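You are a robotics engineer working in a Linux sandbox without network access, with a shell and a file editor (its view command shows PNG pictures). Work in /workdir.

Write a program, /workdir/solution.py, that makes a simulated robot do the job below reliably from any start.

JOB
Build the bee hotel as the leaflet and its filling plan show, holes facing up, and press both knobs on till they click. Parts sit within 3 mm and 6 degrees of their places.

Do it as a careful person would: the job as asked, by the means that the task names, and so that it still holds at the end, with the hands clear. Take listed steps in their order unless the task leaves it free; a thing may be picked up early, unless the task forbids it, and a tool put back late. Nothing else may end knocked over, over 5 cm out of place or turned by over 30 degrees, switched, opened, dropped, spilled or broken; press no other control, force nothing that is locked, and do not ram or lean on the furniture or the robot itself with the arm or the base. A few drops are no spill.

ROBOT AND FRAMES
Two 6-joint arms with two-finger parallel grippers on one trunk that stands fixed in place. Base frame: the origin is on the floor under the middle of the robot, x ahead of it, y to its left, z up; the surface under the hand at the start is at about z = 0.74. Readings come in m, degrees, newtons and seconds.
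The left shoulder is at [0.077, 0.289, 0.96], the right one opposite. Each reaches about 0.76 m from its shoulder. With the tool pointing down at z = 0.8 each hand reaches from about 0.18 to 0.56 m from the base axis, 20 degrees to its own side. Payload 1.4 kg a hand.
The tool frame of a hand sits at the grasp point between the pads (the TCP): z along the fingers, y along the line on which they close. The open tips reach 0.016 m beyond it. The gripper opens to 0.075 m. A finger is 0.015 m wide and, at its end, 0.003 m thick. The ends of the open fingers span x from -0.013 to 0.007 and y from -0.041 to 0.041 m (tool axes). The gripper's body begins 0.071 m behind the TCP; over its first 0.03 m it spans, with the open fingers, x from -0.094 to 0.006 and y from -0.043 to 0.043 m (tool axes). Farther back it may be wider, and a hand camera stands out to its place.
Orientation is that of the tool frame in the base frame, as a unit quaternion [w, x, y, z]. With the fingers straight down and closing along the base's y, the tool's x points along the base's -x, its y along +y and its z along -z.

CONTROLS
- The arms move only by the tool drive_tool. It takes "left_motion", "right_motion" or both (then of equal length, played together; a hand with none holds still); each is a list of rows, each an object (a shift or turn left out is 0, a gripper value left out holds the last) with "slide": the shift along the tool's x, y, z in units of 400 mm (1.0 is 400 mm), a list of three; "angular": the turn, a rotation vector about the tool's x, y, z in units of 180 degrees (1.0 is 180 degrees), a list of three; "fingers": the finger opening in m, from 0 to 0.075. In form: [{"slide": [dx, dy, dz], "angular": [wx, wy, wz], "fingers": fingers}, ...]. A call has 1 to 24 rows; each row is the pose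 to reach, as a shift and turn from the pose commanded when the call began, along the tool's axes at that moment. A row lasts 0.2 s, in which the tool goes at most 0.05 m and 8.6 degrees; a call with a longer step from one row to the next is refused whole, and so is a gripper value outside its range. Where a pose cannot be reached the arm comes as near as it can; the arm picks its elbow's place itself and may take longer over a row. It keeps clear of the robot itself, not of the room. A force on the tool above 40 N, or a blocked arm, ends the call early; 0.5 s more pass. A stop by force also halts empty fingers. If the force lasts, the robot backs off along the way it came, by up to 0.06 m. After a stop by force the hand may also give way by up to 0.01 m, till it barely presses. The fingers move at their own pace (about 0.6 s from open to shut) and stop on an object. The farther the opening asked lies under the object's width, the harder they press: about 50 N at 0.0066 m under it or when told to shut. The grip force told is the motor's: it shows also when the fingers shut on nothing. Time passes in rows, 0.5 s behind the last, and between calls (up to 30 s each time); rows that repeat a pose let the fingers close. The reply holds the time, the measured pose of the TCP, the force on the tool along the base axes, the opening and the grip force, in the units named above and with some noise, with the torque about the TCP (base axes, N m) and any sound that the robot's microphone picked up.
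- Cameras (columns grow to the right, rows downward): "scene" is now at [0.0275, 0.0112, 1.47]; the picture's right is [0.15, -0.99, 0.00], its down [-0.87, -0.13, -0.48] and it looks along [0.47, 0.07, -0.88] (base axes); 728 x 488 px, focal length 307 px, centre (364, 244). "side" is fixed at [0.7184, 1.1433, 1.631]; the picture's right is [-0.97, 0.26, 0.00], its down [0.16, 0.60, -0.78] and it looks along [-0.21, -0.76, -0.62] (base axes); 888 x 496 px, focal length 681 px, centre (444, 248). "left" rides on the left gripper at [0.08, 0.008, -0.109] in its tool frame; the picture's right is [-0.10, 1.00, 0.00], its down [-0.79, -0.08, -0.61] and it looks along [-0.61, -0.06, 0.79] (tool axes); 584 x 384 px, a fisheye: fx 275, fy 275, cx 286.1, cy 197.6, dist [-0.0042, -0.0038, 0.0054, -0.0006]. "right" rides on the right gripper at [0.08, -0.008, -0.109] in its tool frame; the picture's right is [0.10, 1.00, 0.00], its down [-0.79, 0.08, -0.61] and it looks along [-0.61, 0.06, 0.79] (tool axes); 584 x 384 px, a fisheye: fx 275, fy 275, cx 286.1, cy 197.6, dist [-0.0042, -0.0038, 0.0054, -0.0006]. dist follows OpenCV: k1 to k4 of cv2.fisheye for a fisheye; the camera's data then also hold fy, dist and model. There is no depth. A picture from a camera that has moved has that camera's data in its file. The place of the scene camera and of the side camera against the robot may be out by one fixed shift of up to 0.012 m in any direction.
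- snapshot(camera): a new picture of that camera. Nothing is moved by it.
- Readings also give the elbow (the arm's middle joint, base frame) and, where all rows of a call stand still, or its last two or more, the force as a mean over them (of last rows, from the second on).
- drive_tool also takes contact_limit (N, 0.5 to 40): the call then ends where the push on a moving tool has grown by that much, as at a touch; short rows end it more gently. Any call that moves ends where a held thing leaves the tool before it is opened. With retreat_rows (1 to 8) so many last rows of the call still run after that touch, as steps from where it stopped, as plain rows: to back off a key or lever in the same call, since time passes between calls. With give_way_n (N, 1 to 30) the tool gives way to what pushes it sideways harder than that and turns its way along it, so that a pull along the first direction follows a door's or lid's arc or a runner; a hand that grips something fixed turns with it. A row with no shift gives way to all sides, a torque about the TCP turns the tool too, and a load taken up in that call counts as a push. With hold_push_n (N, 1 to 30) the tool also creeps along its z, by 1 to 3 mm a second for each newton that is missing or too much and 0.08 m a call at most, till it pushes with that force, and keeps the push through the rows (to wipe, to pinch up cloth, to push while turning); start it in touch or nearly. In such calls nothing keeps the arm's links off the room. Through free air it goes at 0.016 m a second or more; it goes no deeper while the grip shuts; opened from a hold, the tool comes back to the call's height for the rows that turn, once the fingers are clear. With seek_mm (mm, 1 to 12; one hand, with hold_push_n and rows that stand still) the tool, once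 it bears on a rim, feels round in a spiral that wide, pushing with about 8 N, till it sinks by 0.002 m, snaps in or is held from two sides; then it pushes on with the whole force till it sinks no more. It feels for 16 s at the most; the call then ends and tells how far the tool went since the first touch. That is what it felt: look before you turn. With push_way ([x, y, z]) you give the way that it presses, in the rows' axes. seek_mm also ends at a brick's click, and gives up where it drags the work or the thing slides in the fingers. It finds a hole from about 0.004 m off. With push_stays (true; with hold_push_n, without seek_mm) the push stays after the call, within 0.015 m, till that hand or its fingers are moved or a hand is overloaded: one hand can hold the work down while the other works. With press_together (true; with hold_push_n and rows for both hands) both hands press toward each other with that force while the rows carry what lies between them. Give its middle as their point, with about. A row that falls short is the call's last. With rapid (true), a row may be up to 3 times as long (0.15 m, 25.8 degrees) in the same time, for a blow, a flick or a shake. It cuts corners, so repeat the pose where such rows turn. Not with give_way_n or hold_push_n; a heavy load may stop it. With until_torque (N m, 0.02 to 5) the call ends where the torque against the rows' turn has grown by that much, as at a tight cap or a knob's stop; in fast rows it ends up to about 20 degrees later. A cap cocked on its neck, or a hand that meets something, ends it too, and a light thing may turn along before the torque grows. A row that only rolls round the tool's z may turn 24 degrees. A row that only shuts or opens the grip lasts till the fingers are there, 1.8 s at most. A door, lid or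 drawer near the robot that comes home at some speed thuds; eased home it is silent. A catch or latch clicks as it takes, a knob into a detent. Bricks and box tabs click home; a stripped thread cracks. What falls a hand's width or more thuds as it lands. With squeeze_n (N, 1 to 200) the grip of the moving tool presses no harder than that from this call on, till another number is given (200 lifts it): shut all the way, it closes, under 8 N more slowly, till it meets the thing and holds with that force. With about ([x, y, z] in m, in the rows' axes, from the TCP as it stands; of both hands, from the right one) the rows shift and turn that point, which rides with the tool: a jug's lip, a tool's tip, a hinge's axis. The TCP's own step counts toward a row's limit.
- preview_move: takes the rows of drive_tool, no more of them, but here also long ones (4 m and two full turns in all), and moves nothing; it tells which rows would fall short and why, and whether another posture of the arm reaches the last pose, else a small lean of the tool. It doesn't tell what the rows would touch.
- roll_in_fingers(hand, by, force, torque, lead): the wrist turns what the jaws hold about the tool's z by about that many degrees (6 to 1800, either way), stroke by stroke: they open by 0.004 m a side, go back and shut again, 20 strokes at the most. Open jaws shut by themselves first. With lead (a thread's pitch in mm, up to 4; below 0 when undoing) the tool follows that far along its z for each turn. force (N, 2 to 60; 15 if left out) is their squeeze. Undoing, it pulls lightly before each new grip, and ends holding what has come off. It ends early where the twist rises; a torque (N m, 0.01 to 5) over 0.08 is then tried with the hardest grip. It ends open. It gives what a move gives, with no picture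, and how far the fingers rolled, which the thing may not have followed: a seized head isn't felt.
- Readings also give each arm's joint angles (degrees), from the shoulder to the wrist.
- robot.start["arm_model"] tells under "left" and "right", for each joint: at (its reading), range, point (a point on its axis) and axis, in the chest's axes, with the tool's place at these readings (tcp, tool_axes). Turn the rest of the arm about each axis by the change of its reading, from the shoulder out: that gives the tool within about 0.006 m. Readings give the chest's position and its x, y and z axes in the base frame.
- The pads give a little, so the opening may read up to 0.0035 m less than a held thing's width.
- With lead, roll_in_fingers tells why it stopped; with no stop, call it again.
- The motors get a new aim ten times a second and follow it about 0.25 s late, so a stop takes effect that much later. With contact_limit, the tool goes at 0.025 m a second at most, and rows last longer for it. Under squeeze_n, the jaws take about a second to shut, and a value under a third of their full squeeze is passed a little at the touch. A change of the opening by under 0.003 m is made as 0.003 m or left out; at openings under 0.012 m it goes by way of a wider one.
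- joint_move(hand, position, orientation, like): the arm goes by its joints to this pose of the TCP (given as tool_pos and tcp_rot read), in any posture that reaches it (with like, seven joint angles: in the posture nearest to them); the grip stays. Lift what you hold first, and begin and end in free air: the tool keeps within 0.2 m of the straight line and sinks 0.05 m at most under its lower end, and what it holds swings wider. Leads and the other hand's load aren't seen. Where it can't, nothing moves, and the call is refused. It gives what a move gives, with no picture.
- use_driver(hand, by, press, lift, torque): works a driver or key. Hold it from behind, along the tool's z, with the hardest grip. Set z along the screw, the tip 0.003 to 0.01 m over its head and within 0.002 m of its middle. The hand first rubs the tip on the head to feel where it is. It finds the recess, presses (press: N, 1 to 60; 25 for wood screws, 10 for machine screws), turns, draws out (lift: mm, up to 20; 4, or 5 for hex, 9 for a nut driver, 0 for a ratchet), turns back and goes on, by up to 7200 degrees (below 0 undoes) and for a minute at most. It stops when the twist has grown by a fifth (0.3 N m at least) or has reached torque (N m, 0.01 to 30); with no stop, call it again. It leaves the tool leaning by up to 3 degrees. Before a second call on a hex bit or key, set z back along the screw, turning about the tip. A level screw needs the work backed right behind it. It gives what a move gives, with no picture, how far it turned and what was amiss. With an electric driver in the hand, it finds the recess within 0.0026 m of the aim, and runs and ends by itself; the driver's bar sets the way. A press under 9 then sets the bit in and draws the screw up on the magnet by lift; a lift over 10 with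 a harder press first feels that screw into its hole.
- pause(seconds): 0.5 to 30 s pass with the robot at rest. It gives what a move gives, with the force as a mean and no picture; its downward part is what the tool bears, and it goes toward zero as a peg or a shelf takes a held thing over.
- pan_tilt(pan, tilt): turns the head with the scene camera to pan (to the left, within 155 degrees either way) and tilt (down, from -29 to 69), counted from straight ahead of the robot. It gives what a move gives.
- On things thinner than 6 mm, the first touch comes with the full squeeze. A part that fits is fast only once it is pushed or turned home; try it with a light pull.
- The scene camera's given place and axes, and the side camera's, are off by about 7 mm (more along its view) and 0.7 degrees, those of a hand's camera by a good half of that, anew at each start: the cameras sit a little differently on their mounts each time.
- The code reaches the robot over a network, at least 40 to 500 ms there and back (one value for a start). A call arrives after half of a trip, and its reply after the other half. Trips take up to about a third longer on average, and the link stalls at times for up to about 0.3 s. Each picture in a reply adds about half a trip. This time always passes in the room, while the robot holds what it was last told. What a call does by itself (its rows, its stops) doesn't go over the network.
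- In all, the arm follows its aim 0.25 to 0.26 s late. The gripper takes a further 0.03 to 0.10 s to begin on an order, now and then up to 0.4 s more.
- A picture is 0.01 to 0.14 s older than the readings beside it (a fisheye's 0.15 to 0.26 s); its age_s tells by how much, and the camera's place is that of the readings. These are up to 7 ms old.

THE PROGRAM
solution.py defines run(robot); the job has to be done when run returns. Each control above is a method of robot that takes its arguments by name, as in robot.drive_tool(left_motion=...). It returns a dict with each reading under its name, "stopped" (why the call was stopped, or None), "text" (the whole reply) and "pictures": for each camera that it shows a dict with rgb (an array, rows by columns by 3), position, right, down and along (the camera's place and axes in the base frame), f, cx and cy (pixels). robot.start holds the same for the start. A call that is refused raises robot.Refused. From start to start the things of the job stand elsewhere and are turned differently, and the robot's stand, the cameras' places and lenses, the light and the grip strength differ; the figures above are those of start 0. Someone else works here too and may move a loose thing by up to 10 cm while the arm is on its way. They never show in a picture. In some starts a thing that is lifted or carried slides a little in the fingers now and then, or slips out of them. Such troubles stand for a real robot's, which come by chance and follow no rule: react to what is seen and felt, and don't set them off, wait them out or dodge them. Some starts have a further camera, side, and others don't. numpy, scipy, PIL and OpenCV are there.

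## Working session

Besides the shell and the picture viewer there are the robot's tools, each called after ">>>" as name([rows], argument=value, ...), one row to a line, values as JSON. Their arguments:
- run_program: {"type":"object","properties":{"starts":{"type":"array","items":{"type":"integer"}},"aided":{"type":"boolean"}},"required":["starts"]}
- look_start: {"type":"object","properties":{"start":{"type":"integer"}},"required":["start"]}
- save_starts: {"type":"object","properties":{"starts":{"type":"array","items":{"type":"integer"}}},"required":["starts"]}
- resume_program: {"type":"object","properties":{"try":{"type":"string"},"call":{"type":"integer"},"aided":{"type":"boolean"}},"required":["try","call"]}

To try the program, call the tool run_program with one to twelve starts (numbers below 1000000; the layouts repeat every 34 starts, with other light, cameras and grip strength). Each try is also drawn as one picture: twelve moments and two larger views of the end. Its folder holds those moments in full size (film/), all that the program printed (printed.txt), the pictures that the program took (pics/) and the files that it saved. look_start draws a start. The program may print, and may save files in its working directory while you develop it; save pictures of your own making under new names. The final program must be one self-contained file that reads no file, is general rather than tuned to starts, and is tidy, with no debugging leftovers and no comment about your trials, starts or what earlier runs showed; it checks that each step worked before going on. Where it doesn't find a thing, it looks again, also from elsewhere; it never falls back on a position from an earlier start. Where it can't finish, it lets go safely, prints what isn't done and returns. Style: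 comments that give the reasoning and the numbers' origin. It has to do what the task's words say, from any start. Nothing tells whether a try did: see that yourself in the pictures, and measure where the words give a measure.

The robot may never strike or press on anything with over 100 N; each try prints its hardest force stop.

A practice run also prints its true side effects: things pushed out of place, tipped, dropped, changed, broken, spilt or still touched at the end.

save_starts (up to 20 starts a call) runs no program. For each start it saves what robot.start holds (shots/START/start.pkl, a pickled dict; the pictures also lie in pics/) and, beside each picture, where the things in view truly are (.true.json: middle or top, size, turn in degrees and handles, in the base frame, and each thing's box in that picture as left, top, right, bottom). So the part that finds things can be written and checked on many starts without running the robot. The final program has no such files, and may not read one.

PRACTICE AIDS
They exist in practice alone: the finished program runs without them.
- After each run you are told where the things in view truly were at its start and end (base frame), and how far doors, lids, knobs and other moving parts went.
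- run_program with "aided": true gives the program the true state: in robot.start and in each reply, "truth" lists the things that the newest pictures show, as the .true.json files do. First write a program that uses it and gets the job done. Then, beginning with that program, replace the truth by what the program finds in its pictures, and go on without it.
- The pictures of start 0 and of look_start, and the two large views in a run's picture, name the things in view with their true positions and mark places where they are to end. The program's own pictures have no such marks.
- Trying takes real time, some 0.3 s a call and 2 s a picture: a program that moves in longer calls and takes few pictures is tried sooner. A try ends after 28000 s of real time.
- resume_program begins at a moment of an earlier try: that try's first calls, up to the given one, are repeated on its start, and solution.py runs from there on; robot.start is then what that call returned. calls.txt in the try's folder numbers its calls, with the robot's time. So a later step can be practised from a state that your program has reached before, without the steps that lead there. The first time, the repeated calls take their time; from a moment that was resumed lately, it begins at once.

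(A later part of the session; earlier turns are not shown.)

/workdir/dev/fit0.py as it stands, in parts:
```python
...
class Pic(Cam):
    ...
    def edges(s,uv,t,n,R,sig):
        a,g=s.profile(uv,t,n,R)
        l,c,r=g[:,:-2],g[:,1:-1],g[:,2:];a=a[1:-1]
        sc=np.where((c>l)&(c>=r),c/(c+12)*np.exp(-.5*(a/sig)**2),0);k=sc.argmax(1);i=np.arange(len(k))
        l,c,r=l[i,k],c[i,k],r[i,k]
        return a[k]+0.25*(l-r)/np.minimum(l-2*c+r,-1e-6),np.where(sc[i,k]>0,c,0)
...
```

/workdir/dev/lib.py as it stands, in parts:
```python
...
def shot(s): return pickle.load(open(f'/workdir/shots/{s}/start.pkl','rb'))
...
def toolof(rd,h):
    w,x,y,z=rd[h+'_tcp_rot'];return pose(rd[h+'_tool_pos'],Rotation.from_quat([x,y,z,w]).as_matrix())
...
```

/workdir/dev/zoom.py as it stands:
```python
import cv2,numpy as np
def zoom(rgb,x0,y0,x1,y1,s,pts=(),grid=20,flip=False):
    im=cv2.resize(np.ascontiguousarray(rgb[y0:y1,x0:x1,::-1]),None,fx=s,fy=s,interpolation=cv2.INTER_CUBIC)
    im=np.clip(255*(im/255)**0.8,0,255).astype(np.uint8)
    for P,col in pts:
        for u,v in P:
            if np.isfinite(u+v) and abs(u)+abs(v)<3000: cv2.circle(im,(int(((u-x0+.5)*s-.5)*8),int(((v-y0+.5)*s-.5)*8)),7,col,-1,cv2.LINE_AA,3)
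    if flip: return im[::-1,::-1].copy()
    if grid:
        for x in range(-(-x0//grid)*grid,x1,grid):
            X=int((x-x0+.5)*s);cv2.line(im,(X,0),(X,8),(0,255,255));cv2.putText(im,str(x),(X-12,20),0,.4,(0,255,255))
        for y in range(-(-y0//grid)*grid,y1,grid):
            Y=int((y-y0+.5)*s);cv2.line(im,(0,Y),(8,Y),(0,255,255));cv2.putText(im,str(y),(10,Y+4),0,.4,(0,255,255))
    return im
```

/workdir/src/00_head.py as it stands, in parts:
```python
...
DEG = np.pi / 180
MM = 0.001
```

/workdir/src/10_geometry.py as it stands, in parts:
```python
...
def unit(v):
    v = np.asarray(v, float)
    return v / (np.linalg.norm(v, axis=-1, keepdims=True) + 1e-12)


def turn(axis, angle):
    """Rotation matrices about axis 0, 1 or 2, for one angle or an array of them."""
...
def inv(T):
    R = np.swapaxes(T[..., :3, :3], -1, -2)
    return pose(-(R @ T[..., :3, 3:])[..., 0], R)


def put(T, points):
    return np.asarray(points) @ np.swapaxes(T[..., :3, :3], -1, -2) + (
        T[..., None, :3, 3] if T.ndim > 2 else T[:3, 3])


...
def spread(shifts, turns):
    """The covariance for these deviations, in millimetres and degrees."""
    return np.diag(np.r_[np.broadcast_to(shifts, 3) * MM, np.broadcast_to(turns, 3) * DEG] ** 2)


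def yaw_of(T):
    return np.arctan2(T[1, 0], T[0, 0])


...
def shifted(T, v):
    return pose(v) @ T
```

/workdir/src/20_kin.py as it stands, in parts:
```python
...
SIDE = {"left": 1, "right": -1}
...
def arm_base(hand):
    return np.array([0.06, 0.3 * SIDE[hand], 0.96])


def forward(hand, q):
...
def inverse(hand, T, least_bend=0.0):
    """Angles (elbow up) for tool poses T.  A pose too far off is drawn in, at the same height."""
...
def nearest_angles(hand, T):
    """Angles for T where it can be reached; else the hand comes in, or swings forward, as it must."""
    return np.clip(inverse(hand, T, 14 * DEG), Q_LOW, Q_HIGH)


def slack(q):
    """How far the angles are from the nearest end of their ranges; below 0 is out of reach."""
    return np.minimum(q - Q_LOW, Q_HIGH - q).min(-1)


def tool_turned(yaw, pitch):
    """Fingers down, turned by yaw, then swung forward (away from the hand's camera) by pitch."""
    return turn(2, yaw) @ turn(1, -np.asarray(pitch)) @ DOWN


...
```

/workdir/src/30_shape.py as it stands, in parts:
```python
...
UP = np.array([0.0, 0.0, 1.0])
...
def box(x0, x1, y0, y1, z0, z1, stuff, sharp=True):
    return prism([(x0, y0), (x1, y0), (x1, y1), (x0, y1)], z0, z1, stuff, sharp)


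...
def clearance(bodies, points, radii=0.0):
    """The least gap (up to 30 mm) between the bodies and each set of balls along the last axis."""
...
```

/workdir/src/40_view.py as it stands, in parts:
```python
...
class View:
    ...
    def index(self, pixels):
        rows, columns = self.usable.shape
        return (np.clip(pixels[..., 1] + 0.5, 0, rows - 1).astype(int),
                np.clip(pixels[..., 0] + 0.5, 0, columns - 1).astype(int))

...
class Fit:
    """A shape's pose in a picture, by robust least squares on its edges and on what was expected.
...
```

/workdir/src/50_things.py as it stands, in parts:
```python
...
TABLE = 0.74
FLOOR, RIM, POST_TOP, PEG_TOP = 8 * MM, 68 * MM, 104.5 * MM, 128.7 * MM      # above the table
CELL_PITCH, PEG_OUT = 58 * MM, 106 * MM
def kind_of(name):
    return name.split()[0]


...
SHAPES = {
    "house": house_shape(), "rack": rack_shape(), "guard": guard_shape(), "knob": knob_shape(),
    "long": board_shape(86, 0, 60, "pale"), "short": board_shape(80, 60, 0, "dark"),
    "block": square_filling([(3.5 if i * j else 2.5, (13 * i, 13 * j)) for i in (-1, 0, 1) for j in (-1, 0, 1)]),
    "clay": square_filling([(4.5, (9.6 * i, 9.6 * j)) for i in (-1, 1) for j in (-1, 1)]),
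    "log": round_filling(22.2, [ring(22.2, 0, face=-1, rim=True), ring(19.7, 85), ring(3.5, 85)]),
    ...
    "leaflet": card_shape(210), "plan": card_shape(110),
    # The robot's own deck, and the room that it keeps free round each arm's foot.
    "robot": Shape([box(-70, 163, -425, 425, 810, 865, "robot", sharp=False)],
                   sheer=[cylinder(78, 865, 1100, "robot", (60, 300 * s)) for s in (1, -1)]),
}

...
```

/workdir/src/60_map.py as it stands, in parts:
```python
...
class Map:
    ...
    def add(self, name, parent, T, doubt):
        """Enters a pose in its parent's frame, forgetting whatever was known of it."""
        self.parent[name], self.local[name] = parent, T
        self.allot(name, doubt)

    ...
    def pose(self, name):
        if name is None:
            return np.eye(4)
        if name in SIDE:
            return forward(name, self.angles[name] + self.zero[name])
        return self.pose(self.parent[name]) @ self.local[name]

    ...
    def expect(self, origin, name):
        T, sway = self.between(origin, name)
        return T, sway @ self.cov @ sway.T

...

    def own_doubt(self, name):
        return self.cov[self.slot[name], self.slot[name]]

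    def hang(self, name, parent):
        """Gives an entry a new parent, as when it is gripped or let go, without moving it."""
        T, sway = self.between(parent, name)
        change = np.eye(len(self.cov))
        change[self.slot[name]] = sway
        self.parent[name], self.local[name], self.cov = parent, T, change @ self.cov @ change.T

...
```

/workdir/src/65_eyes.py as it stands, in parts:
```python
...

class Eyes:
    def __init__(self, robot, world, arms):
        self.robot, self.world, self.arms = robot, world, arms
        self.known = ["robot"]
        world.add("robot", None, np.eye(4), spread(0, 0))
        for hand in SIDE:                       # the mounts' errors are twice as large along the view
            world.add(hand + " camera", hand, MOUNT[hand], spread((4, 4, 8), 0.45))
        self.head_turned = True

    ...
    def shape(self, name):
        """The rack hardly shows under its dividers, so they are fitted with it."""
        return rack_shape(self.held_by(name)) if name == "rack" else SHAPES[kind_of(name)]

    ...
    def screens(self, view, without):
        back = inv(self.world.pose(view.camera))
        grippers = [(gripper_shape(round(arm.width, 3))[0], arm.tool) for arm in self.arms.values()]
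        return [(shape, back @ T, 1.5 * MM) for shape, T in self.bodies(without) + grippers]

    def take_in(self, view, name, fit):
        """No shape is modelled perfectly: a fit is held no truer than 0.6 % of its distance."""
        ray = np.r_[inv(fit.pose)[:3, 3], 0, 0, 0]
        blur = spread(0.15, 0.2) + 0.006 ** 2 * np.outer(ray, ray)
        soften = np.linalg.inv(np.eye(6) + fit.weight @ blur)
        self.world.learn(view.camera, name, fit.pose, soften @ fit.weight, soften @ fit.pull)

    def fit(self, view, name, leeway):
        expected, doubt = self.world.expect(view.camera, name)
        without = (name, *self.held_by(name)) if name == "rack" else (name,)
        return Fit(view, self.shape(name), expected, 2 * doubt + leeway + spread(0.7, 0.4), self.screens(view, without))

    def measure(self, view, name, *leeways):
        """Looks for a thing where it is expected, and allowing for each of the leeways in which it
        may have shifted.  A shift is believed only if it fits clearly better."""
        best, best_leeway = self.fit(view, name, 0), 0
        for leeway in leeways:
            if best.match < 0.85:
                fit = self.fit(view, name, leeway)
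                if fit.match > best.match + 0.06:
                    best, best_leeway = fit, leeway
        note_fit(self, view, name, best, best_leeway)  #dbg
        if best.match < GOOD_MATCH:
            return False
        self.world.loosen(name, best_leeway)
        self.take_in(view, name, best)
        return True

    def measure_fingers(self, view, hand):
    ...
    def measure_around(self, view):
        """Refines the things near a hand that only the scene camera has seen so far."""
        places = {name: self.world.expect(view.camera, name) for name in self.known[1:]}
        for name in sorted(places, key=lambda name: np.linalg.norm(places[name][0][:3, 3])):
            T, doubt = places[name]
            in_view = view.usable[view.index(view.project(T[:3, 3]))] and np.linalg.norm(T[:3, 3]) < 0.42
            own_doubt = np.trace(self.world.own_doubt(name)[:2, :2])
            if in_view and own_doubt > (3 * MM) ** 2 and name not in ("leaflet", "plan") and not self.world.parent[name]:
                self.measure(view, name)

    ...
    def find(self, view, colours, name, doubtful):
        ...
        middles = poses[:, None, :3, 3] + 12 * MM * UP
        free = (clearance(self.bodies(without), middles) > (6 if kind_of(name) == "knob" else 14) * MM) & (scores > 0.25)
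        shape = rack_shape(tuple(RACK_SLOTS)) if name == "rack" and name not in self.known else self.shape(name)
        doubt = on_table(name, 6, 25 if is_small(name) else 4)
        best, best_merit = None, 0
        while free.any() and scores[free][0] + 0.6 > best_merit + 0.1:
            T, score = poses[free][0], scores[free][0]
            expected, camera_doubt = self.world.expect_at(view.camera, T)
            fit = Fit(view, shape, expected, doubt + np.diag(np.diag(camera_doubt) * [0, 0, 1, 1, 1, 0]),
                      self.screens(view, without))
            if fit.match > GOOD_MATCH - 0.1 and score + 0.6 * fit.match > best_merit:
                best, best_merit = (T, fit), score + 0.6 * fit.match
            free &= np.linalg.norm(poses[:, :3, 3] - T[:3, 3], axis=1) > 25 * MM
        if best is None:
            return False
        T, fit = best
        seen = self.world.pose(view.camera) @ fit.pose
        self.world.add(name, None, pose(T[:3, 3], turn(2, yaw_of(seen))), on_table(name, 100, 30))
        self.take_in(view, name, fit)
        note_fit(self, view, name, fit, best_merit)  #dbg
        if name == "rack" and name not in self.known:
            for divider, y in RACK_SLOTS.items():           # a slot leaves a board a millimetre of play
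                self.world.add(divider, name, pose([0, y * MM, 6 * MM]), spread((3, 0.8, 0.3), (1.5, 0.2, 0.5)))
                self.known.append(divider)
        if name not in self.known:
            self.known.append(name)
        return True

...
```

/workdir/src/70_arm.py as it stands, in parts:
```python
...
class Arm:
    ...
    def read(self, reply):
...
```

```bash
cd /workdir && cat > dev/ed.py <<'E'
import os
os.chdir('/workdir')
def sub(f,a,b,c=1):
    f=[x for x in os.listdir('src') if x.startswith(str(f))][0];f='src/'+f
    s=open(f).read(); assert a in s,(f,a); open(f,'w').write(s.replace(a,b,c))
def between(f,a,b,new):
    f=[x for x in os.listdir('src') if x.startswith(str(f))][0];f='src/'+f
    s=open(f).read(); i=s.index(a); j=s.index(b,i) if b else len(s); open(f,'w').write(s[:i]+new+s[j:])
E
python3 - <<'E'
exec(open('/workdir/dev/ed.py').read())
sub(65,'''class Eyes:''','''def best_fit(view, shape, expected, doubt, screens):
    """A square seen askew fits badly in many ways, so a doubtful yaw is tried in three steps."""
    if doubt[5, 5] < (15 * DEG) ** 2:
        return Fit(view, shape, expected, doubt, screens)
    narrower = np.diag([1, 1, 1, 1, 1, 10 * DEG / np.sqrt(doubt[5, 5])])
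    return max((Fit(view, shape, expected @ pose(R=turn(2, yaw * DEG)), narrower @ doubt @ narrower, screens)
                for yaw in (0, 30, -30)), key=lambda fit: fit.match)


class Eyes:''')
sub(65,'''        return Fit(view, self.shape(name), expected, 2 * doubt + leeway + spread(0.7, 0.4), self.screens(view, without))''','''        return best_fit(view, self.shape(name), expected, 2 * doubt + leeway + spread(0.7, 0.4),
                        self.screens(view, without))''')
sub(65,'''            fit = Fit(view, shape, expected, doubt + np.diag(np.diag(camera_doubt) * [0, 0, 1, 1, 1, 0]),
                      self.screens(view, without))''','''            fit = best_fit(view, shape, expected, doubt + np.diag(np.diag(camera_doubt) * [0, 0, 1, 1, 1, 0]),
                           self.screens(view, without))''')
sub(65,'''            if in_view and own_doubt > (3 * MM) ** 2 and name not in ("leaflet", "plan") and not self.world.parent[name]:''','''            if in_view and name not in (*self.seen_close, "leaflet", "plan") and not self.world.parent[name]:''')
sub(65,'''            own_doubt = np.trace(self.world.own_doubt(name)[:2, :2])
''','')
sub(65,'''            T, doubt = places[name]
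''','''            T = places[name]
''')
sub(65,'''self.world.expect(view.camera, name) for name in self.known[1:]}''','''self.world.between(view.camera, name)[0] for name in self.known[1:]}''')
sub(65,'places[name][0][:3, 3]','places[name][:3, 3]')
sub(65,'''        self.take_in(view, name, best)
''','''        self.take_in(view, name, best)
        self.seen_close.add(name)
''')
sub(65,'''        self.known = ["robot"]
''','''        self.known, self.seen_close = ["robot"], set()
''')
sub(65,'''        self.take_in(view, name, fit)
        note_fit''','''        self.take_in(view, name, fit)
        self.seen_close.discard(name)
        note_fit''')
between(60,'    def own_doubt','    def hang','')
E
python3 tmp/det.py | grep -A1 '^[0-9]' | grep '^    ' | cut -c1-130
cat > src/80_plan.py <<'E'
# ---------------------------------------------------------------------------------------------
# Planning grips.  A grip is the tool's pose in the part's frame.  Its pitch and hand must serve
# both where the part is taken and where it goes; its yaw may differ by the part's symmetry.
# ---------------------------------------------------------------------------------------------

SAFE_HEIGHT = TABLE + 150 * MM                  # clears the knobs on their pegs by a centimetre
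PITCHES = np.array([-15, -5, 5, 15, 25, 33, 41, 50]) * DEG
PAD = np.array([-1, 0, 7]) * MM                 # the middle of the pads' ends, 10 mm over the tips

# For each kind: its width, the pads' height on it, and its weight in newtons.  The heights keep
# the tips 3 to 5 mm over what lies below them: the house's rim, the guard's bar, the table.
GRIPPING = {"long": (12 * MM, 47 * MM, 0.7), "short": (12 * MM, 49 * MM, 0.7), "guard": (14.2 * MM, 25 * MM, 0.7),
            "block": (44 * MM, 75 * MM, 1.0), "clay": (44 * MM, 75 * MM, 2.0), "log": (44 * MM, 75 * MM, 0.8),
            "reeds": (43 * MM, 75 * MM, 0.4), "knob": (24 * MM, 12.5 * MM, 0.1)}
TAKE_GAP, LEAVE_GAP = 9 * MM, 2.5 * MM          # between a pad and the part, coming and going


def symmetries(name):
    count = SYMMETRY[kind_of(name)]
    return pose(R=turn(2, np.arange(count) * 2 * np.pi / count))


def grips_for(name):
    """By pitch and by yaw."""
    R = tool_turned(0, PITCHES)
    return symmetries(name) @ pose(UP * GRIPPING[kind_of(name)][1] - R @ PAD, R)[:, None]


def hand_balls(opening):
    """The hand as balls in the tool's frame: the fingers' edges, the body and the camera."""
    balls = [(80, 0, -110, 27), (52, 0, -125, 20), (22, 0, -135, 22)]
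    balls += [(x, y, z, 18) for x in (-78, -45, -12) for y in (-27, 0, 27) for z in (-89, -125)]
    for z, back, out in ((16, -3, 2.3), (9, -9, 3.6), (0, -17, 5.1), (-14, -29, 7.6), (-30, -44, 14), (-46, -58, 21),
                         (-62, -72, 28)):
        balls += [(x, s * (opening / 2 / MM + out), z, 0) for x in np.linspace(back, 7, 3) for s in (1, -1)]
    balls += [(x, s * opening / 2 / MM, 16, 0) for x in (-3, 7) for s in (1, -1)]
    balls = np.array(balls) * MM
    return balls[:, :3], balls[:, 3]


def part_points(name):
    """Points round the underside of a part, which is what may strike as it is carried."""
    corners = SHAPES[kind_of(name)].corners
    rim = corners[ConvexHull(corners[:, :2]).vertices] * [1, 1, 0]
    return np.vstack([rim, (rim + np.roll(rim, 1, 0)) / 2])


def hand_clearance(bodies, tools, opening):
    points, radii = hand_balls(opening)
    return clearance(bodies, put(tools, points), radii)


def backed_off(tools, distance):
    return pose(-tools[..., :3, 2] * np.asarray(distance)[..., None]) @ tools


def way_out(tools, count=10):
    """Back along the fingers, in even steps, till their tips are at the safe height."""
    distance = (SAFE_HEIGHT + 17 * MM - tools[..., 2, 3]) / -tools[..., 2, 2]
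    return backed_off(tools[..., None, :, :], distance[..., None] * np.linspace(0, 1, count))


def way_up(tools, bottom, count=10):
    """Straight up, till the underside of the held part is at the safe height."""
    return pose(np.linspace(0, SAFE_HEIGHT - bottom, count)[:, None] * UP) @ tools[..., None, :, :]


def rate(hand, name, place, grips, bodies, gap, straight):
    """The worst margin, in millimetres of room or degrees of joint range, that each grip has at a
    place: on the empty hand's way, and on the loaded one's, which must begin with a straight rise."""
    tools = place @ grips
    margin = np.minimum(slack(inverse(hand, tools)), slack(inverse(hand, shifted(tools, UP * straight)))) / DEG
    some = margin > 0
    if some.any():
        width = GRIPPING[kind_of(name)][0]
        empty = forward(hand, nearest_angles(hand, way_out(tools[some])))
        loaded = forward(hand, nearest_angles(hand, way_up(tools[some], place[2, 3])))
        parts = loaded @ inv(grips[some])[:, None]
        risen = parts[..., 2, 3] > place[2, 3] + straight + 10 * MM
        room = np.minimum(hand_clearance(bodies, empty, width + 2 * gap), hand_clearance(bodies, loaded, width))
        room = np.where(risen, np.minimum(room, clearance(bodies, put(parts, part_points(name))) + 4 * MM), room)
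        margin[some] = np.minimum(margin[some], room.min(-1) / MM)
    return margin


def merit(margin):
    """More than 14 mm or degrees of margin is no better; a pitch near 15 degrees suits the fingers."""
    return np.minimum(margin, 14) - 0.03 * abs(PITCHES / DEG - 15)[:, None]


def travel(hand, start, end, bodies, load):
    """A way in the joints between two high poses that does not sag, drawn in if it must be."""
    best, best_room = None, -np.inf
    for drawn in (0, 0.08, 0.16):
        way = np.linspace(start, end, 30)
        tools = forward(hand, way)
        arc = np.sin(np.linspace(0, np.pi, 30))
        tools[:, 2, 3] = np.maximum(tools[:, 2, 3], np.linspace(*tools[[0, -1], 2, 3], 30)) + arc * drawn / 4
        tools[:, :2, 3] -= (arc * drawn)[:, None] * unit(tools[:, :2, 3] - arm_base(hand)[:2])
        way[1:-1] = nearest_angles(hand, tools[1:-1])
        tools = forward(hand, way[3:-3])
        room = min(hand_clearance(bodies, tools, 0.06).min(), clearance(bodies, put(tools, load)).min())
        if room > best_room:
            best, best_room = way, room
        if room > 7 * MM:
            break
    return best


E
cat > tmp/plan.py <<'E'
exec(open('/workdir/dev/lib.py').read())
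W=pickle.load(open('tmp/layouts.pkl','rb'))
P=CELL_PITCH
G={'long 1':pose([.029,0,FLOOR],turn(2,np.pi/2)),'long 2':pose([-.029,0,FLOOR],turn(2,np.pi/2)),'short 1':pose([0,.029,FLOOR]),'short 2':pose([0,-.029,FLOOR]),
'clay':pose([-P,0,FLOOR]),'block 1':pose([-P,P,FLOOR]),'block 2':pose([-P,-P,FLOOR]),'block 3':pose([P,-P,FLOOR]),'log 1':pose([P,P,FLOOR]),'log 2':pose([0,0,FLOOR]),
'reeds 1':pose([P,0,FLOOR]),'reeds 2':pose([0,P,FLOOR]),'reeds 3':pose([0,-P,FLOOR]),'guard':pose([0,0,POST_TOP-.0015],turn(2,np.pi/2)),'knob 1':pose([0,PEG_OUT,.1157]),'knob 2':pose([0,-PEG_OUT,.1157])}
for s,L in W.items():
    L=dict(L);out=[];t0=time.time()
    for n,g in G.items():
        bodies=[(SHAPES[kind_of(m)],T) for m,T in L.items() if m!=n];goal=L['house']@g;gr=grips_for(n);res=[]
        for h in SIDE:
            a=merit(rate(h,n,L[n],gr,bodies,TAKE_GAP,.025)).max(1);b=merit(rate(h,n,goal,gr,bodies,LEAVE_GAP,.07 if g[2,3]<.05 else .025)).max(1)
            m=np.minimum(a,b);res.append((m.max(),h,PITCHES[m.argmax()]/DEG,a.max(),b.max()))
        m,h,p,_,_=max(res)
        out.append(f'{n[:2]}:{h[0]}{p:.0f}/{m:.0f}' if m>2 else f'{n[:2]}:[{max(r[3] for r in res):.0f},{max(r[4] for r in res):.0f}]');L[n]=goal
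    print(s,'%.0fs'%(time.time()-t0),L['house'][:2,3].round(2),' '.join(out))
E
python3 tmp/plan.py
```

```text
    lo7/-0 lo7/-0 sh7/-0 sh7/-0 gu4/-1 cl4/-0 re9 re6 re7 lo2 lo6 bl6/1 bl8/-1 bl8/0 kn2 kn6
    lo6/-0 lo6/-0 sh6/-0 sh6/-0 gu8/-0 cl8/-0 re6 re6 re6 lo10 lo7 bl10/1 bl6/0 bl6/0 kn9 kn10
    lo15/-1 lo14/-1 sh14/-1 sh14/-1 gu10/-0 cl11/-0 re15 re15 re15 lo9 lo18 bl8/0 bl15/-0 bl17/-1 kn13 kn7
    lo6/-0 lo6/-0 sh5/-0 sh6/-0 gu3/0 cl5/1 re5 re6 re5 lo5 lo4 bl6/-1 bl4/0 bl7/0 kn4 kn3
    lo5/-0 lo5/-0 sh4/-0 sh4/-0 gu2/-0 cl3/0 re4 re5 re3 lo3 lo5 bl3/1 bl4/0 bl4/0 kn3 kn3
    lo5/-0 lo4/-0 sh5/-0 sh4/-0 gu15/0 cl2/-0 re3 re3 re2 lo3 lo4 bl4/-1 bl3/-1 bl1/-0 kn3 kn2
    lo7/0 lo7/0 sh7/0 sh7/0 gu8/-0 cl8/-0 re7 re7 re7 lo7 lo6 bl8/-0 bl7/0 bl7/1 kn9 kn8
    lo7/-1 lo7/-1 sh7/-1 sh7/-1 gu10/-1 cl11/5 re5 re11 re7 lo12 lo8 bl6/-1 bl11/0 bl7/-1 kn12 kn10
    lo10/-0 lo10/-0 sh10/-0 sh10/-0 gu9/0 cl9/-0 re10 re9 re11 lo7 lo10 bl7/0 bl10/-1 bl10/-1 kn9 kn10
    lo10/1 lo10/1 sh9/1 sh9/1 gu8/0 cl7/-0 re7 re7 re6 lo7 lo8 bl7/-0 bl9/-1 bl10/1 kn7 kn7
    lo3/1 lo3/1 sh3/1 sh3/1 gu3/0 cl3/1 re5 re3 re3 lo5 lo1 bl5/1 bl4/0 bl4/1 kn4 kn6
    lo9/-0 lo10/-0 sh10/-0 sh9/-0 gu9/0 cl9/-0 re10 re9 re22 lo9 lo10 bl8/-0 bl9/1 bl10/0 kn8 kn10
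    lo9/1 lo9/1 sh9/1 sh10/1 gu13/1 cl14/-1 re12 re14 re14 lo15 lo11 bl15/1 bl9/0 bl10/-1 kn16 kn18
    lo2/1 lo3/1 sh2/1 sh3/1 gu2/1 cl4/0 re4 re2 re6 lo2 lo1 bl4/0 bl4/4 bl4/-0 kn4 kn6
    lo9/1 lo10/1 sh10/1 sh10/1 gu2/1 cl5/1 re12 re9 re11 lo4 lo10 bl6/1 bl13/1 bl8/-0 kn8 kn7
2 6s [ 0.36 -0.15] lo:r5/8 lo:r5/8 sh:r15/9 sh:r15/9 cl:r5/5 bl:l5/5 bl:r-5/5 bl:r-5/5 lo:l-15/4 lo:r-5/5 re:r-5/5 re:r-5/5 re:r-5/5 gu:r15/14 kn:l-5/3 kn:[14,3]
3 5s [ 0.4  -0.15] lo:r5/8 lo:r5/8 sh:r15/9 sh:r15/9 cl:l25/3 bl:l50/2 bl:r-5/5 bl:r-5/5 lo:l41/3 lo:r-5/5 re:r-5/5 re:r-15/5 re:r-5/5 gu:r15/14 kn:l-5/3 kn:[14,3]
5 4s [0.45 0.1 ] lo:[14,8] lo:[14,8] sh:l25/7 sh:r25/7 cl:l25/3 bl:l-5/5 bl:r15/4 bl:r33/3 lo:l41/3 lo:r25/3 re:r33/3 re:l25/3 re:r25/3 gu:l15/14 kn:l-5/3 kn:l-5/3
9 6s [ 0.36 -0.1 ] lo:[6,8] lo:r5/8 sh:r15/9 sh:r15/9 cl:r-5/5 bl:r-5/5 bl:l15/4 bl:r-5/5 lo:l-5/5 lo:r-15/5 re:r-5/5 re:r-5/5 re:r-5/5 gu:l15/10 kn:l-5/3 kn:[14,3]
22 6s [0.36 0.05] lo:r5/7 lo:r5/8 sh:r15/9 sh:r15/9 cl:l-5/5 bl:l-5/5 bl:l5/5 bl:r5/5 lo:l-15/5 lo:r-5/5 re:r15/4 re:r15/4 re:r5/5 gu:l15/14 kn:l-5/3 kn:l-5/3
23 4s [ 0.46 -0.1 ] lo:r5/8 lo:r5/8 sh:r15/9 sh:r15/9 cl:l25/3 bl:r5/5 bl:r-5/5 bl:[-12,5] lo:l41/3 lo:r-5/5 re:r-5/5 re:r-15/5 re:r25/3 gu:r33/13 kn:l-5/3 kn:[11,3]
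25 6s [0.36 0.01] lo:[0,8] lo:r5/8 sh:r15/9 sh:r15/9 cl:l-5/5 bl:l-5/5 bl:r-5/5 bl:r5/5 lo:l-5/5 lo:r-5/5 re:r-5/5 re:r-5/5 re:r-5/5 gu:l15/14 kn:l-5/3 kn:l-5/3
34 6s [0.41 0.05] lo:[14,8] lo:r5/8 sh:r15/9 sh:r15/9 cl:l-5/5 bl:r15/4 bl:l5/5 bl:r25/3 lo:l-5/5 lo:l-5/5 re:r25/3 re:r25/3 re:r5/5 gu:l15/14 kn:l-5/3 kn:l-5/3
35 5s [ 0.41 -0.04] lo:r5/8 lo:r5/8 sh:r15/9 sh:r15/9 cl:l5/5 bl:l-5/5 bl:r-5/5 bl:r5/5 lo:l-5/5 lo:r-5/5 re:r-5/5 re:r5/5 re:r-5/5 gu:l15/14 kn:l-5/3 kn:[14,3]
36 6s [ 0.36 -0.15] lo:r5/8 lo:r5/8 sh:r15/9 sh:r15/9 cl:r5/5 bl:l5/5 bl:r-5/5 bl:r5/5 lo:l-15/5 lo:r-5/5 re:r-5/5 re:r-5/5 re:r-5/5 gu:r15/14 kn:l-5/3 kn:[6,3]
38 6s [0.4 0. ] lo:r5/8 lo:r5/8 sh:r15/9 sh:r15/9 cl:l-5/5 bl:l33/3 bl:r-5/5 bl:r15/4 lo:l-5/5 lo:r-5/5 re:r-5/5 re:r15/4 re:r-5/5 gu:l15/14 kn:l-5/3 kn:l-15/2
39 4s [0.46 0.1 ] lo:[14,8] lo:[14,8] sh:l25/7 sh:r25/7 cl:l25/3 bl:l-5/5 bl:r15/4 bl:r33/3 lo:l41/3 lo:r25/3 re:[14,5] re:l33/3 re:r25/3 gu:l15/14 kn:l-5/3 kn:l-5/3
42 4s [0.45 0.  ] lo:[14,-2] lo:r5/8 sh:r15/9 sh:r15/9 cl:l15/4 bl:l-5/5 bl:r-5/5 bl:r15/4 lo:l41/3 lo:r-5/5 re:r25/3 re:r-15/3 re:r25/3 gu:l15/14 kn:l-5/3 kn:[14,3]
44 4s [ 0.45 -0.05] lo:r5/6 lo:r5/8 sh:r15/9 sh:r15/9 cl:l33/3 bl:r5/5 bl:l41/2 bl:r-5/5 lo:l41/3 lo:r-5/5 re:r15/4 re:r-15/4 re:r33/3 gu:l25/14 kn:l-5/3 kn:[14,3]
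45 3s [ 0.46 -0.05] lo:[14,-0] lo:r5/8 sh:r15/9 sh:r15/9 cl:l15/4 bl:l15/4 bl:r5/5 bl:r-5/5 lo:l41/3 lo:r-5/5 re:r-15/3 re:r25/3 re:r25/3 gu:l33/13 kn:[13,3] kn:[14,3]
```

```bash
cd /workdir && python3 - <<'E'
exec(open('/workdir/dev/ed.py').read())
between(80,'PAD = ','def symmetries','''PAD = np.array([-1, 0, 7]) * MM                 # the middle of the pads' ends
TIPS = np.array([[-3, 0, 16], [7, 0, 16]]) * MM

# For each kind: its width, the fingertips' height on it, and its weight in newtons.  The heights
# keep the tips 3 to 5 mm over what lies below them: the house's rim, the guard's bar, the table.
GRIPPING = {"long": (12 * MM, 38 * MM, 0.7), "short": (12 * MM, 38 * MM, 0.7), "guard": (14.2 * MM, 16 * MM, 0.7),
            "block": (44 * MM, 65 * MM, 1.0), "clay": (44 * MM, 65 * MM, 2.0), "log": (44 * MM, 65 * MM, 0.8),
            "reeds": (43 * MM, 65 * MM, 0.4), "knob": (24 * MM, 3 * MM, 0.1)}
TAKE_GAP, LEAVE_GAP = 9 * MM, 2.5 * MM          # between a pad and the part, coming and going


''')
sub(80,'''    return symmetries(name) @ pose(UP * GRIPPING[kind_of(name)][1] - R @ PAD, R)[:, None]''','''    height = GRIPPING[kind_of(name)][1] - (R @ TIPS.T)[:, 2].min(-1)
    return symmetries(name) @ pose(np.c_[-(R @ PAD)[:, :2], height], R)[:, None]''')
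sub(80,'''the fingers' edges, the body and the camera."""''','''the camera, the body and the fingers' edges.  The
    tips are left out, since the grip's height already keeps them off what lies below."""''')
sub(80,'''((16, -3, 2.3), (9, -9, 3.6), (0, -17, 5.1), (-14, -29, 7.6), (-30, -44, 14), (-46, -58, 21),
                         (-62, -72, 28)):''','''((3, -14, 4.6), (-5, -21, 6), (-14, -29, 7.6), (-30, -44, 14), (-46, -58, 21), (-62, -72, 28)):''')
sub(80,'''    balls += [(x, s * opening / 2 / MM, 16, 0) for x in (-3, 7) for s in (1, -1)]
''','')
sub(50,'''    # The robot's own deck, and the room that it keeps free round each arm's foot.''','''    # The robot's own deck, the room that it keeps free round each arm's foot, and the table.''')
sub(50,'''for s in (1, -1)]),
}''','''for s in (1, -1)]
                   + [box(0, 1000, -900, 900, 700, 740, "table", sharp=False)]),
}''')
E
python3 tmp/plan.py; cat > tmp/p2.py <<'E'
exec(open('/workdir/dev/lib.py').read())
W=pickle.load(open('tmp/layouts.pkl','rb'))
m=shot(0)['arm_model']['left'];print([(round(j['at']),j['range']) for j in (m['joints'] if 'joints' in m else m[list(m)[0]])]);st=shot(0);print(inverse('left',toolof(st,'left'))/DEG)
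for s in (42,45,5):
  L=W[s];goal=L['house']@pose([.029,0,FLOOR],turn(2,np.pi/2));gr=grips_for('long');print(s,goal[:2,3],yaw_of(goal)/DEG)
  for h in SIDE:
    k=0 if h=='right' else 1
    for i in (2,3,4,5): print(h,round(PITCHES[i]/DEG),[(inverse(h,shifted(goal@gr[i,k],UP*z))/DEG).round().astype(int).tolist() for z in (0,.06)])
for s in (9,25):
  L=W[s];print(L['long 1'][:2,3],yaw_of(L['long 1'])/DEG);bodies=[(SHAPES[kind_of(m)],T) for m,T in L.items() if m!='long 1']
  for h in SIDE: print(h,rate(h,'long',L['long 1'],grips_for('long'),bodies,TAKE_GAP,.025).T.round(),slack(inverse(h,L['long 1']@grips_for('long'))).T.round(1))
E
python3 tmp/p2.py
```

```text
2 5s [ 0.36 -0.15] lo:r5/9 lo:r5/9 sh:r15/7 sh:r15/7 cl:r15/14 bl:l15/14 bl:r15/14 bl:r15/14 lo:l25/14 lo:r15/14 re:r-5/8 re:r25/6 re:r15/6 gu:r15/14 kn:l-15/12 kn:l41/12
3 4s [ 0.4  -0.15] lo:r5/9 lo:r5/9 sh:r15/7 sh:r15/7 cl:l25/14 bl:l50/6 bl:r15/14 bl:r15/14 lo:l41/13 lo:r15/14 re:r-5/8 re:r15/6 re:r15/6 gu:r15/14 kn:l15/13 kn:[14,13]
5 4s [0.45 0.1 ] lo:[14,9] lo:[14,9] sh:l25/7 sh:r25/7 cl:l25/14 bl:l15/14 bl:r15/14 bl:r33/9 lo:l41/13 lo:r33/13 re:r33/4 re:l25/6 re:r25/6 gu:l15/14 kn:l15/13 kn:l15/13
9 5s [ 0.36 -0.1 ] lo:[6,9] lo:r5/9 sh:r15/7 sh:r15/7 cl:r-5/13 bl:r15/14 bl:l25/14 bl:r15/14 lo:l15/14 lo:r-15/8 re:r-5/8 re:r25/6 re:r15/6 gu:l15/10 kn:l15/13 kn:l33/12
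22 5s [0.36 0.05] lo:r5/7 lo:r5/9 sh:r15/7 sh:r15/7 cl:l-5/13 bl:l15/14 bl:r15/14 bl:r15/14 lo:l25/14 lo:r15/14 re:r15/7 re:r15/6 re:r15/6 gu:l15/14 kn:l15/13 kn:l15/13
23 3s [ 0.46 -0.1 ] lo:r5/9 lo:r5/9 sh:r15/7 sh:r15/7 cl:l25/14 bl:r15/14 bl:r15/14 bl:[-12,14] lo:l33/13 lo:r15/14 re:r15/7 re:r15/6 re:r25/6 gu:r33/13 kn:l15/13 kn:[0,13]
25 5s [0.36 0.01] lo:[0,9] lo:r5/9 sh:r15/7 sh:r15/7 cl:l15/14 bl:l15/14 bl:r15/14 bl:r15/14 lo:l15/14 lo:r15/14 re:r15/7 re:r25/6 re:r15/6 gu:l15/14 kn:l15/13 kn:l15/13
34 5s [0.41 0.05] lo:[14,9] lo:r5/9 sh:r15/7 sh:r15/7 cl:l15/14 bl:r15/14 bl:l15/14 bl:r25/14 lo:l15/14 lo:r15/14 re:r41/7 re:r25/6 re:r15/6 gu:l15/14 kn:l15/13 kn:l25/11
35 4s [ 0.41 -0.04] lo:r5/9 lo:r5/9 sh:r15/7 sh:r15/7 cl:l15/14 bl:l15/14 bl:r15/14 bl:r15/14 lo:l15/14 lo:r15/14 re:r15/7 re:r15/6 re:r15/6 gu:l15/14 kn:l15/13 kn:l33/12
36 5s [ 0.36 -0.15] lo:r5/9 lo:r5/9 sh:r15/7 sh:r15/7 cl:r15/14 bl:l15/14 bl:r15/14 bl:r15/14 lo:l25/14 lo:r15/14 re:r-5/8 re:r25/6 re:r15/6 gu:r15/14 kn:l15/13 kn:[6,13]
38 5s [0.4 0. ] lo:r5/9 lo:r5/9 sh:r15/7 sh:r15/7 cl:l15/14 bl:l33/9 bl:r15/14 bl:r15/14 lo:l15/14 lo:r15/14 re:r15/7 re:r15/6 re:r15/6 gu:l15/14 kn:l15/13 kn:l25/12
39 3s [0.46 0.1 ] lo:[14,9] lo:[14,9] sh:l25/7 sh:r25/7 cl:l25/14 bl:l15/14 bl:r15/14 bl:r33/9 lo:l41/13 lo:r33/12 re:r50/2 re:l33/5 re:r25/6 gu:l15/14 kn:l15/13 kn:l15/13
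42 3s [0.45 0.  ] lo:[14,-2] lo:r5/9 sh:r15/7 sh:r15/7 cl:l15/14 bl:l15/14 bl:r15/14 bl:r15/14 lo:l33/13 lo:r15/14 re:r41/7 re:r25/6 re:r25/6 gu:l25/14 kn:l15/13 kn:l33/12
44 4s [ 0.45 -0.05] lo:r5/6 lo:r5/9 sh:r15/7 sh:r15/7 cl:l41/13 bl:r15/14 bl:l41/3 bl:r15/14 lo:l25/14 lo:r15/14 re:r15/7 re:r25/6 re:r33/5 gu:l25/14 kn:l15/13 kn:l41/12
45 3s [ 0.46 -0.05] lo:[14,-1] lo:r5/9 sh:r15/7 sh:r15/7 cl:l15/14 bl:l15/14 bl:r15/14 bl:r15/14 lo:l25/14 lo:r15/14 re:r41/7 re:r25/6 re:r25/6 gu:l33/13 kn:l33/12 kn:l41/12Traceback (most recent call last):
  File "/workdir/tmp/p2.py", line 3, in <module>
    m=shot(0)['arm_model']['left'];print([(round(j['at']),j['range']) for j in (m['joints'] if 'joints' in m else m[list(m)[0]])]);st=shot(0);print(inverse('left',toolof(st,'left'))/DEG)
                                                 ~^^^^^^
TypeError: 'float' object is not subscriptable
```

```bash
cd /workdir && sed -i '3s/.*/st=shot(0);print(str(st["arm_model"]["left"])[:1100]);print(inverse("left",toolof(st,"left"))\/DEG)/' tmp/p2.py && python3 tmp/p2.py
```

```text
{'at': [32.24, 17.95, 0.0, 82.98, 78.16, 89.17, 32.27], 'range': [[-148.0, 173.0], [-88.0, 118.0], [0.0, 0.0], [2.0, 175.0], [-88.0, 88.0], [2.0, 178.0], [-118.0, 118.0]], 'point': [[0.06, 0.3, -0.0409], [0.0769, 0.2893, 0.0], [0.0769, 0.2893, 0.0], [0.1457, 0.2459, 0.2511], [0.3588, 0.1115, 0.2636], [0.3932, 0.0898, 0.1902], [0.36, 0.1102, 0.1543]], 'axis': [[0.0, 0.0, -1.0], [0.5334, 0.8458, 0.0], [0.0, 0.0, 0.0], [0.5334, 0.8458, 0.0], [0.5334, 0.8458, 0.0], [0.8457, -0.5334, 0.0159], [-0.0057, 0.0207, 0.9998]], 'slides': [False, False, False, False, False, False, False], 'tcp': [0.3168, 0.1074, 0.0231], 'tool_axes': [[-1.0, -0.0005, -0.0057], [-0.0003, 0.9998, -0.0207], [0.0057, -0.0207, -0.9998]]}
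[-32.2652  17.9709  -7.0502 -11.8231  -0.7854  32.2714]
42 [0.4761 0.0002] 89.53784336895895
left 5 [[-38, 74, -64, -13, -4, -52], [-38, 74, -76, 0, -4, -52]]
left 15 [[-35, 61, -38, -31, -12, -54], [-35, 60, -50, -19, -12, -54]]
left 25 [[-33, 54, -24, -44, -21, -55], [-33, 51, -32, -32, -21, -55]]
left 33 [[-30, 51, -16, -52, -28, -56], [-30, 46, -22, -42, -28, -56]]
right 5 [[38, 74, -64, -14, 4, 51], [38, 74, -76, 0, 4, 51]]
right 15 [[35, 61, -38, -32, 12, 53], [35, 60, -49, -19, 12, 53]]
right 25 [[33, 54, -24, -44, 21, 54], [33, 51, -32, -33, 21, 54]]
right 33 [[30, 50, -15, -53, 28, 55], [30, 46, -22, -43, 28, 55]]
45 [ 0.491  -0.0504] 90.19187838129889
left 5 [[-41, 80, -76, -7, -4, -48], [-41, 74, -76, 0, -4, -48]]
left 15 [[-39, 80, -76, -13, -12, -50], [-39, 73, -76, -6, -12, -50]]
left 25 [[-36, 68, -50, -33, -20, -51], [-36, 73, -74, -14, -20, -51]]
left 33 [[-34, 60, -34, -46, -27, -51], [-34, 58, -43, -35, -27, -51]]
right 5 [[33, 65, -45, -23, 4, 57], [33, 65, -59, -8, 4, 57]]
right 15 [[30, 57, -30, -34, 13, 60], [30, 54, -40, -22, 13, 60]]
right 25 [[26, 52, -20, -43, 22, 61], [26, 48, -28, -32, 22, 61]]
right 33 [[24, 49, -13, -50, 30, 62], [24, 45, -20, -40, 30, 62]]
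5 [0.4774 0.1034] 89.72905907612864
left 5 [[-28, 53, -22, -33, -4, -62], [-28, 49, -30, -22, -4, -62]]
left 15 [[-25, 48, -14, -40, -14, -65], [-25, 44, -21, -29, -14, -65]]
left 25 [[-21, 45, -7, -47, -23, -67], [-21, 40, -14, -36, -23, -67]]
left 33 [[-18, 43, -3, -52, -31, -69], [-18, 38, -9, -41, -31, -69]]
right 5 [[46, 80, -76, -8, 4, 44], [46, 74, -76, -1, 4, 44]]
right 15 [[44, 80, -76, -15, 11, 45], [44, 73, -76, -8, 11, 45]]
right 25 [[41, 81, -76, -22, 19, 45], [41, 74, -76, -15, 19, 45]]
right 33 [[40, 67, -46, -43, 25, 45], [40, 67, -60, -30, 25, 45]]
[ 0.2087 -0.3926] -75.12630605913195
left [[-16. -12. -12. -12. -12. -12. -12. -12.]
 [-63. -63. -63. -63. -64. -64. -64. -64.]] [[-0.2 -0.2 -0.2 -0.2 -0.2 -0.2 -0.2 -0.2]
 [-1.1 -1.1 -1.1 -1.1 -1.1 -1.1 -1.1 -1.1]]
right [[  7.   3.   0.  -5. -13.  -2.  -5.  -6.]
 [ -2.  -6. -16. -25. -32. -38. -43. -48.]] [[ 0.5  0.4  0.3  0.1  0.  -0.  -0.1 -0.1]
 [-0.  -0.1 -0.3 -0.4 -0.6 -0.7 -0.7 -0.8]]
[ 0.2065 -0.283 ] -89.99407388460811
left [[-15. -12. -12. -12. -12.  -2. -21. -31.]
 [-50. -50. -51. -52. -54. -55. -57. -58.]] [[-0.2 -0.2 -0.2 -0.2 -0.2  0.4  0.7  1. ]
 [-0.9 -0.9 -0.9 -0.9 -0.9 -1.  -1.  -1. ]]
right [[ -2.  -1.   0.   0.   0.  -8. -18. -28.]
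 [ -2.  -1.   0.   0.   0.  -1.  -6. -19.]] [[ 0.1  0.1  0.1  0.1  0.  -0.1 -0.3 -0.5]
 [ 0.2  0.1  0.1  0.1  0.1  0.1 -0.1 -0.3]]
```

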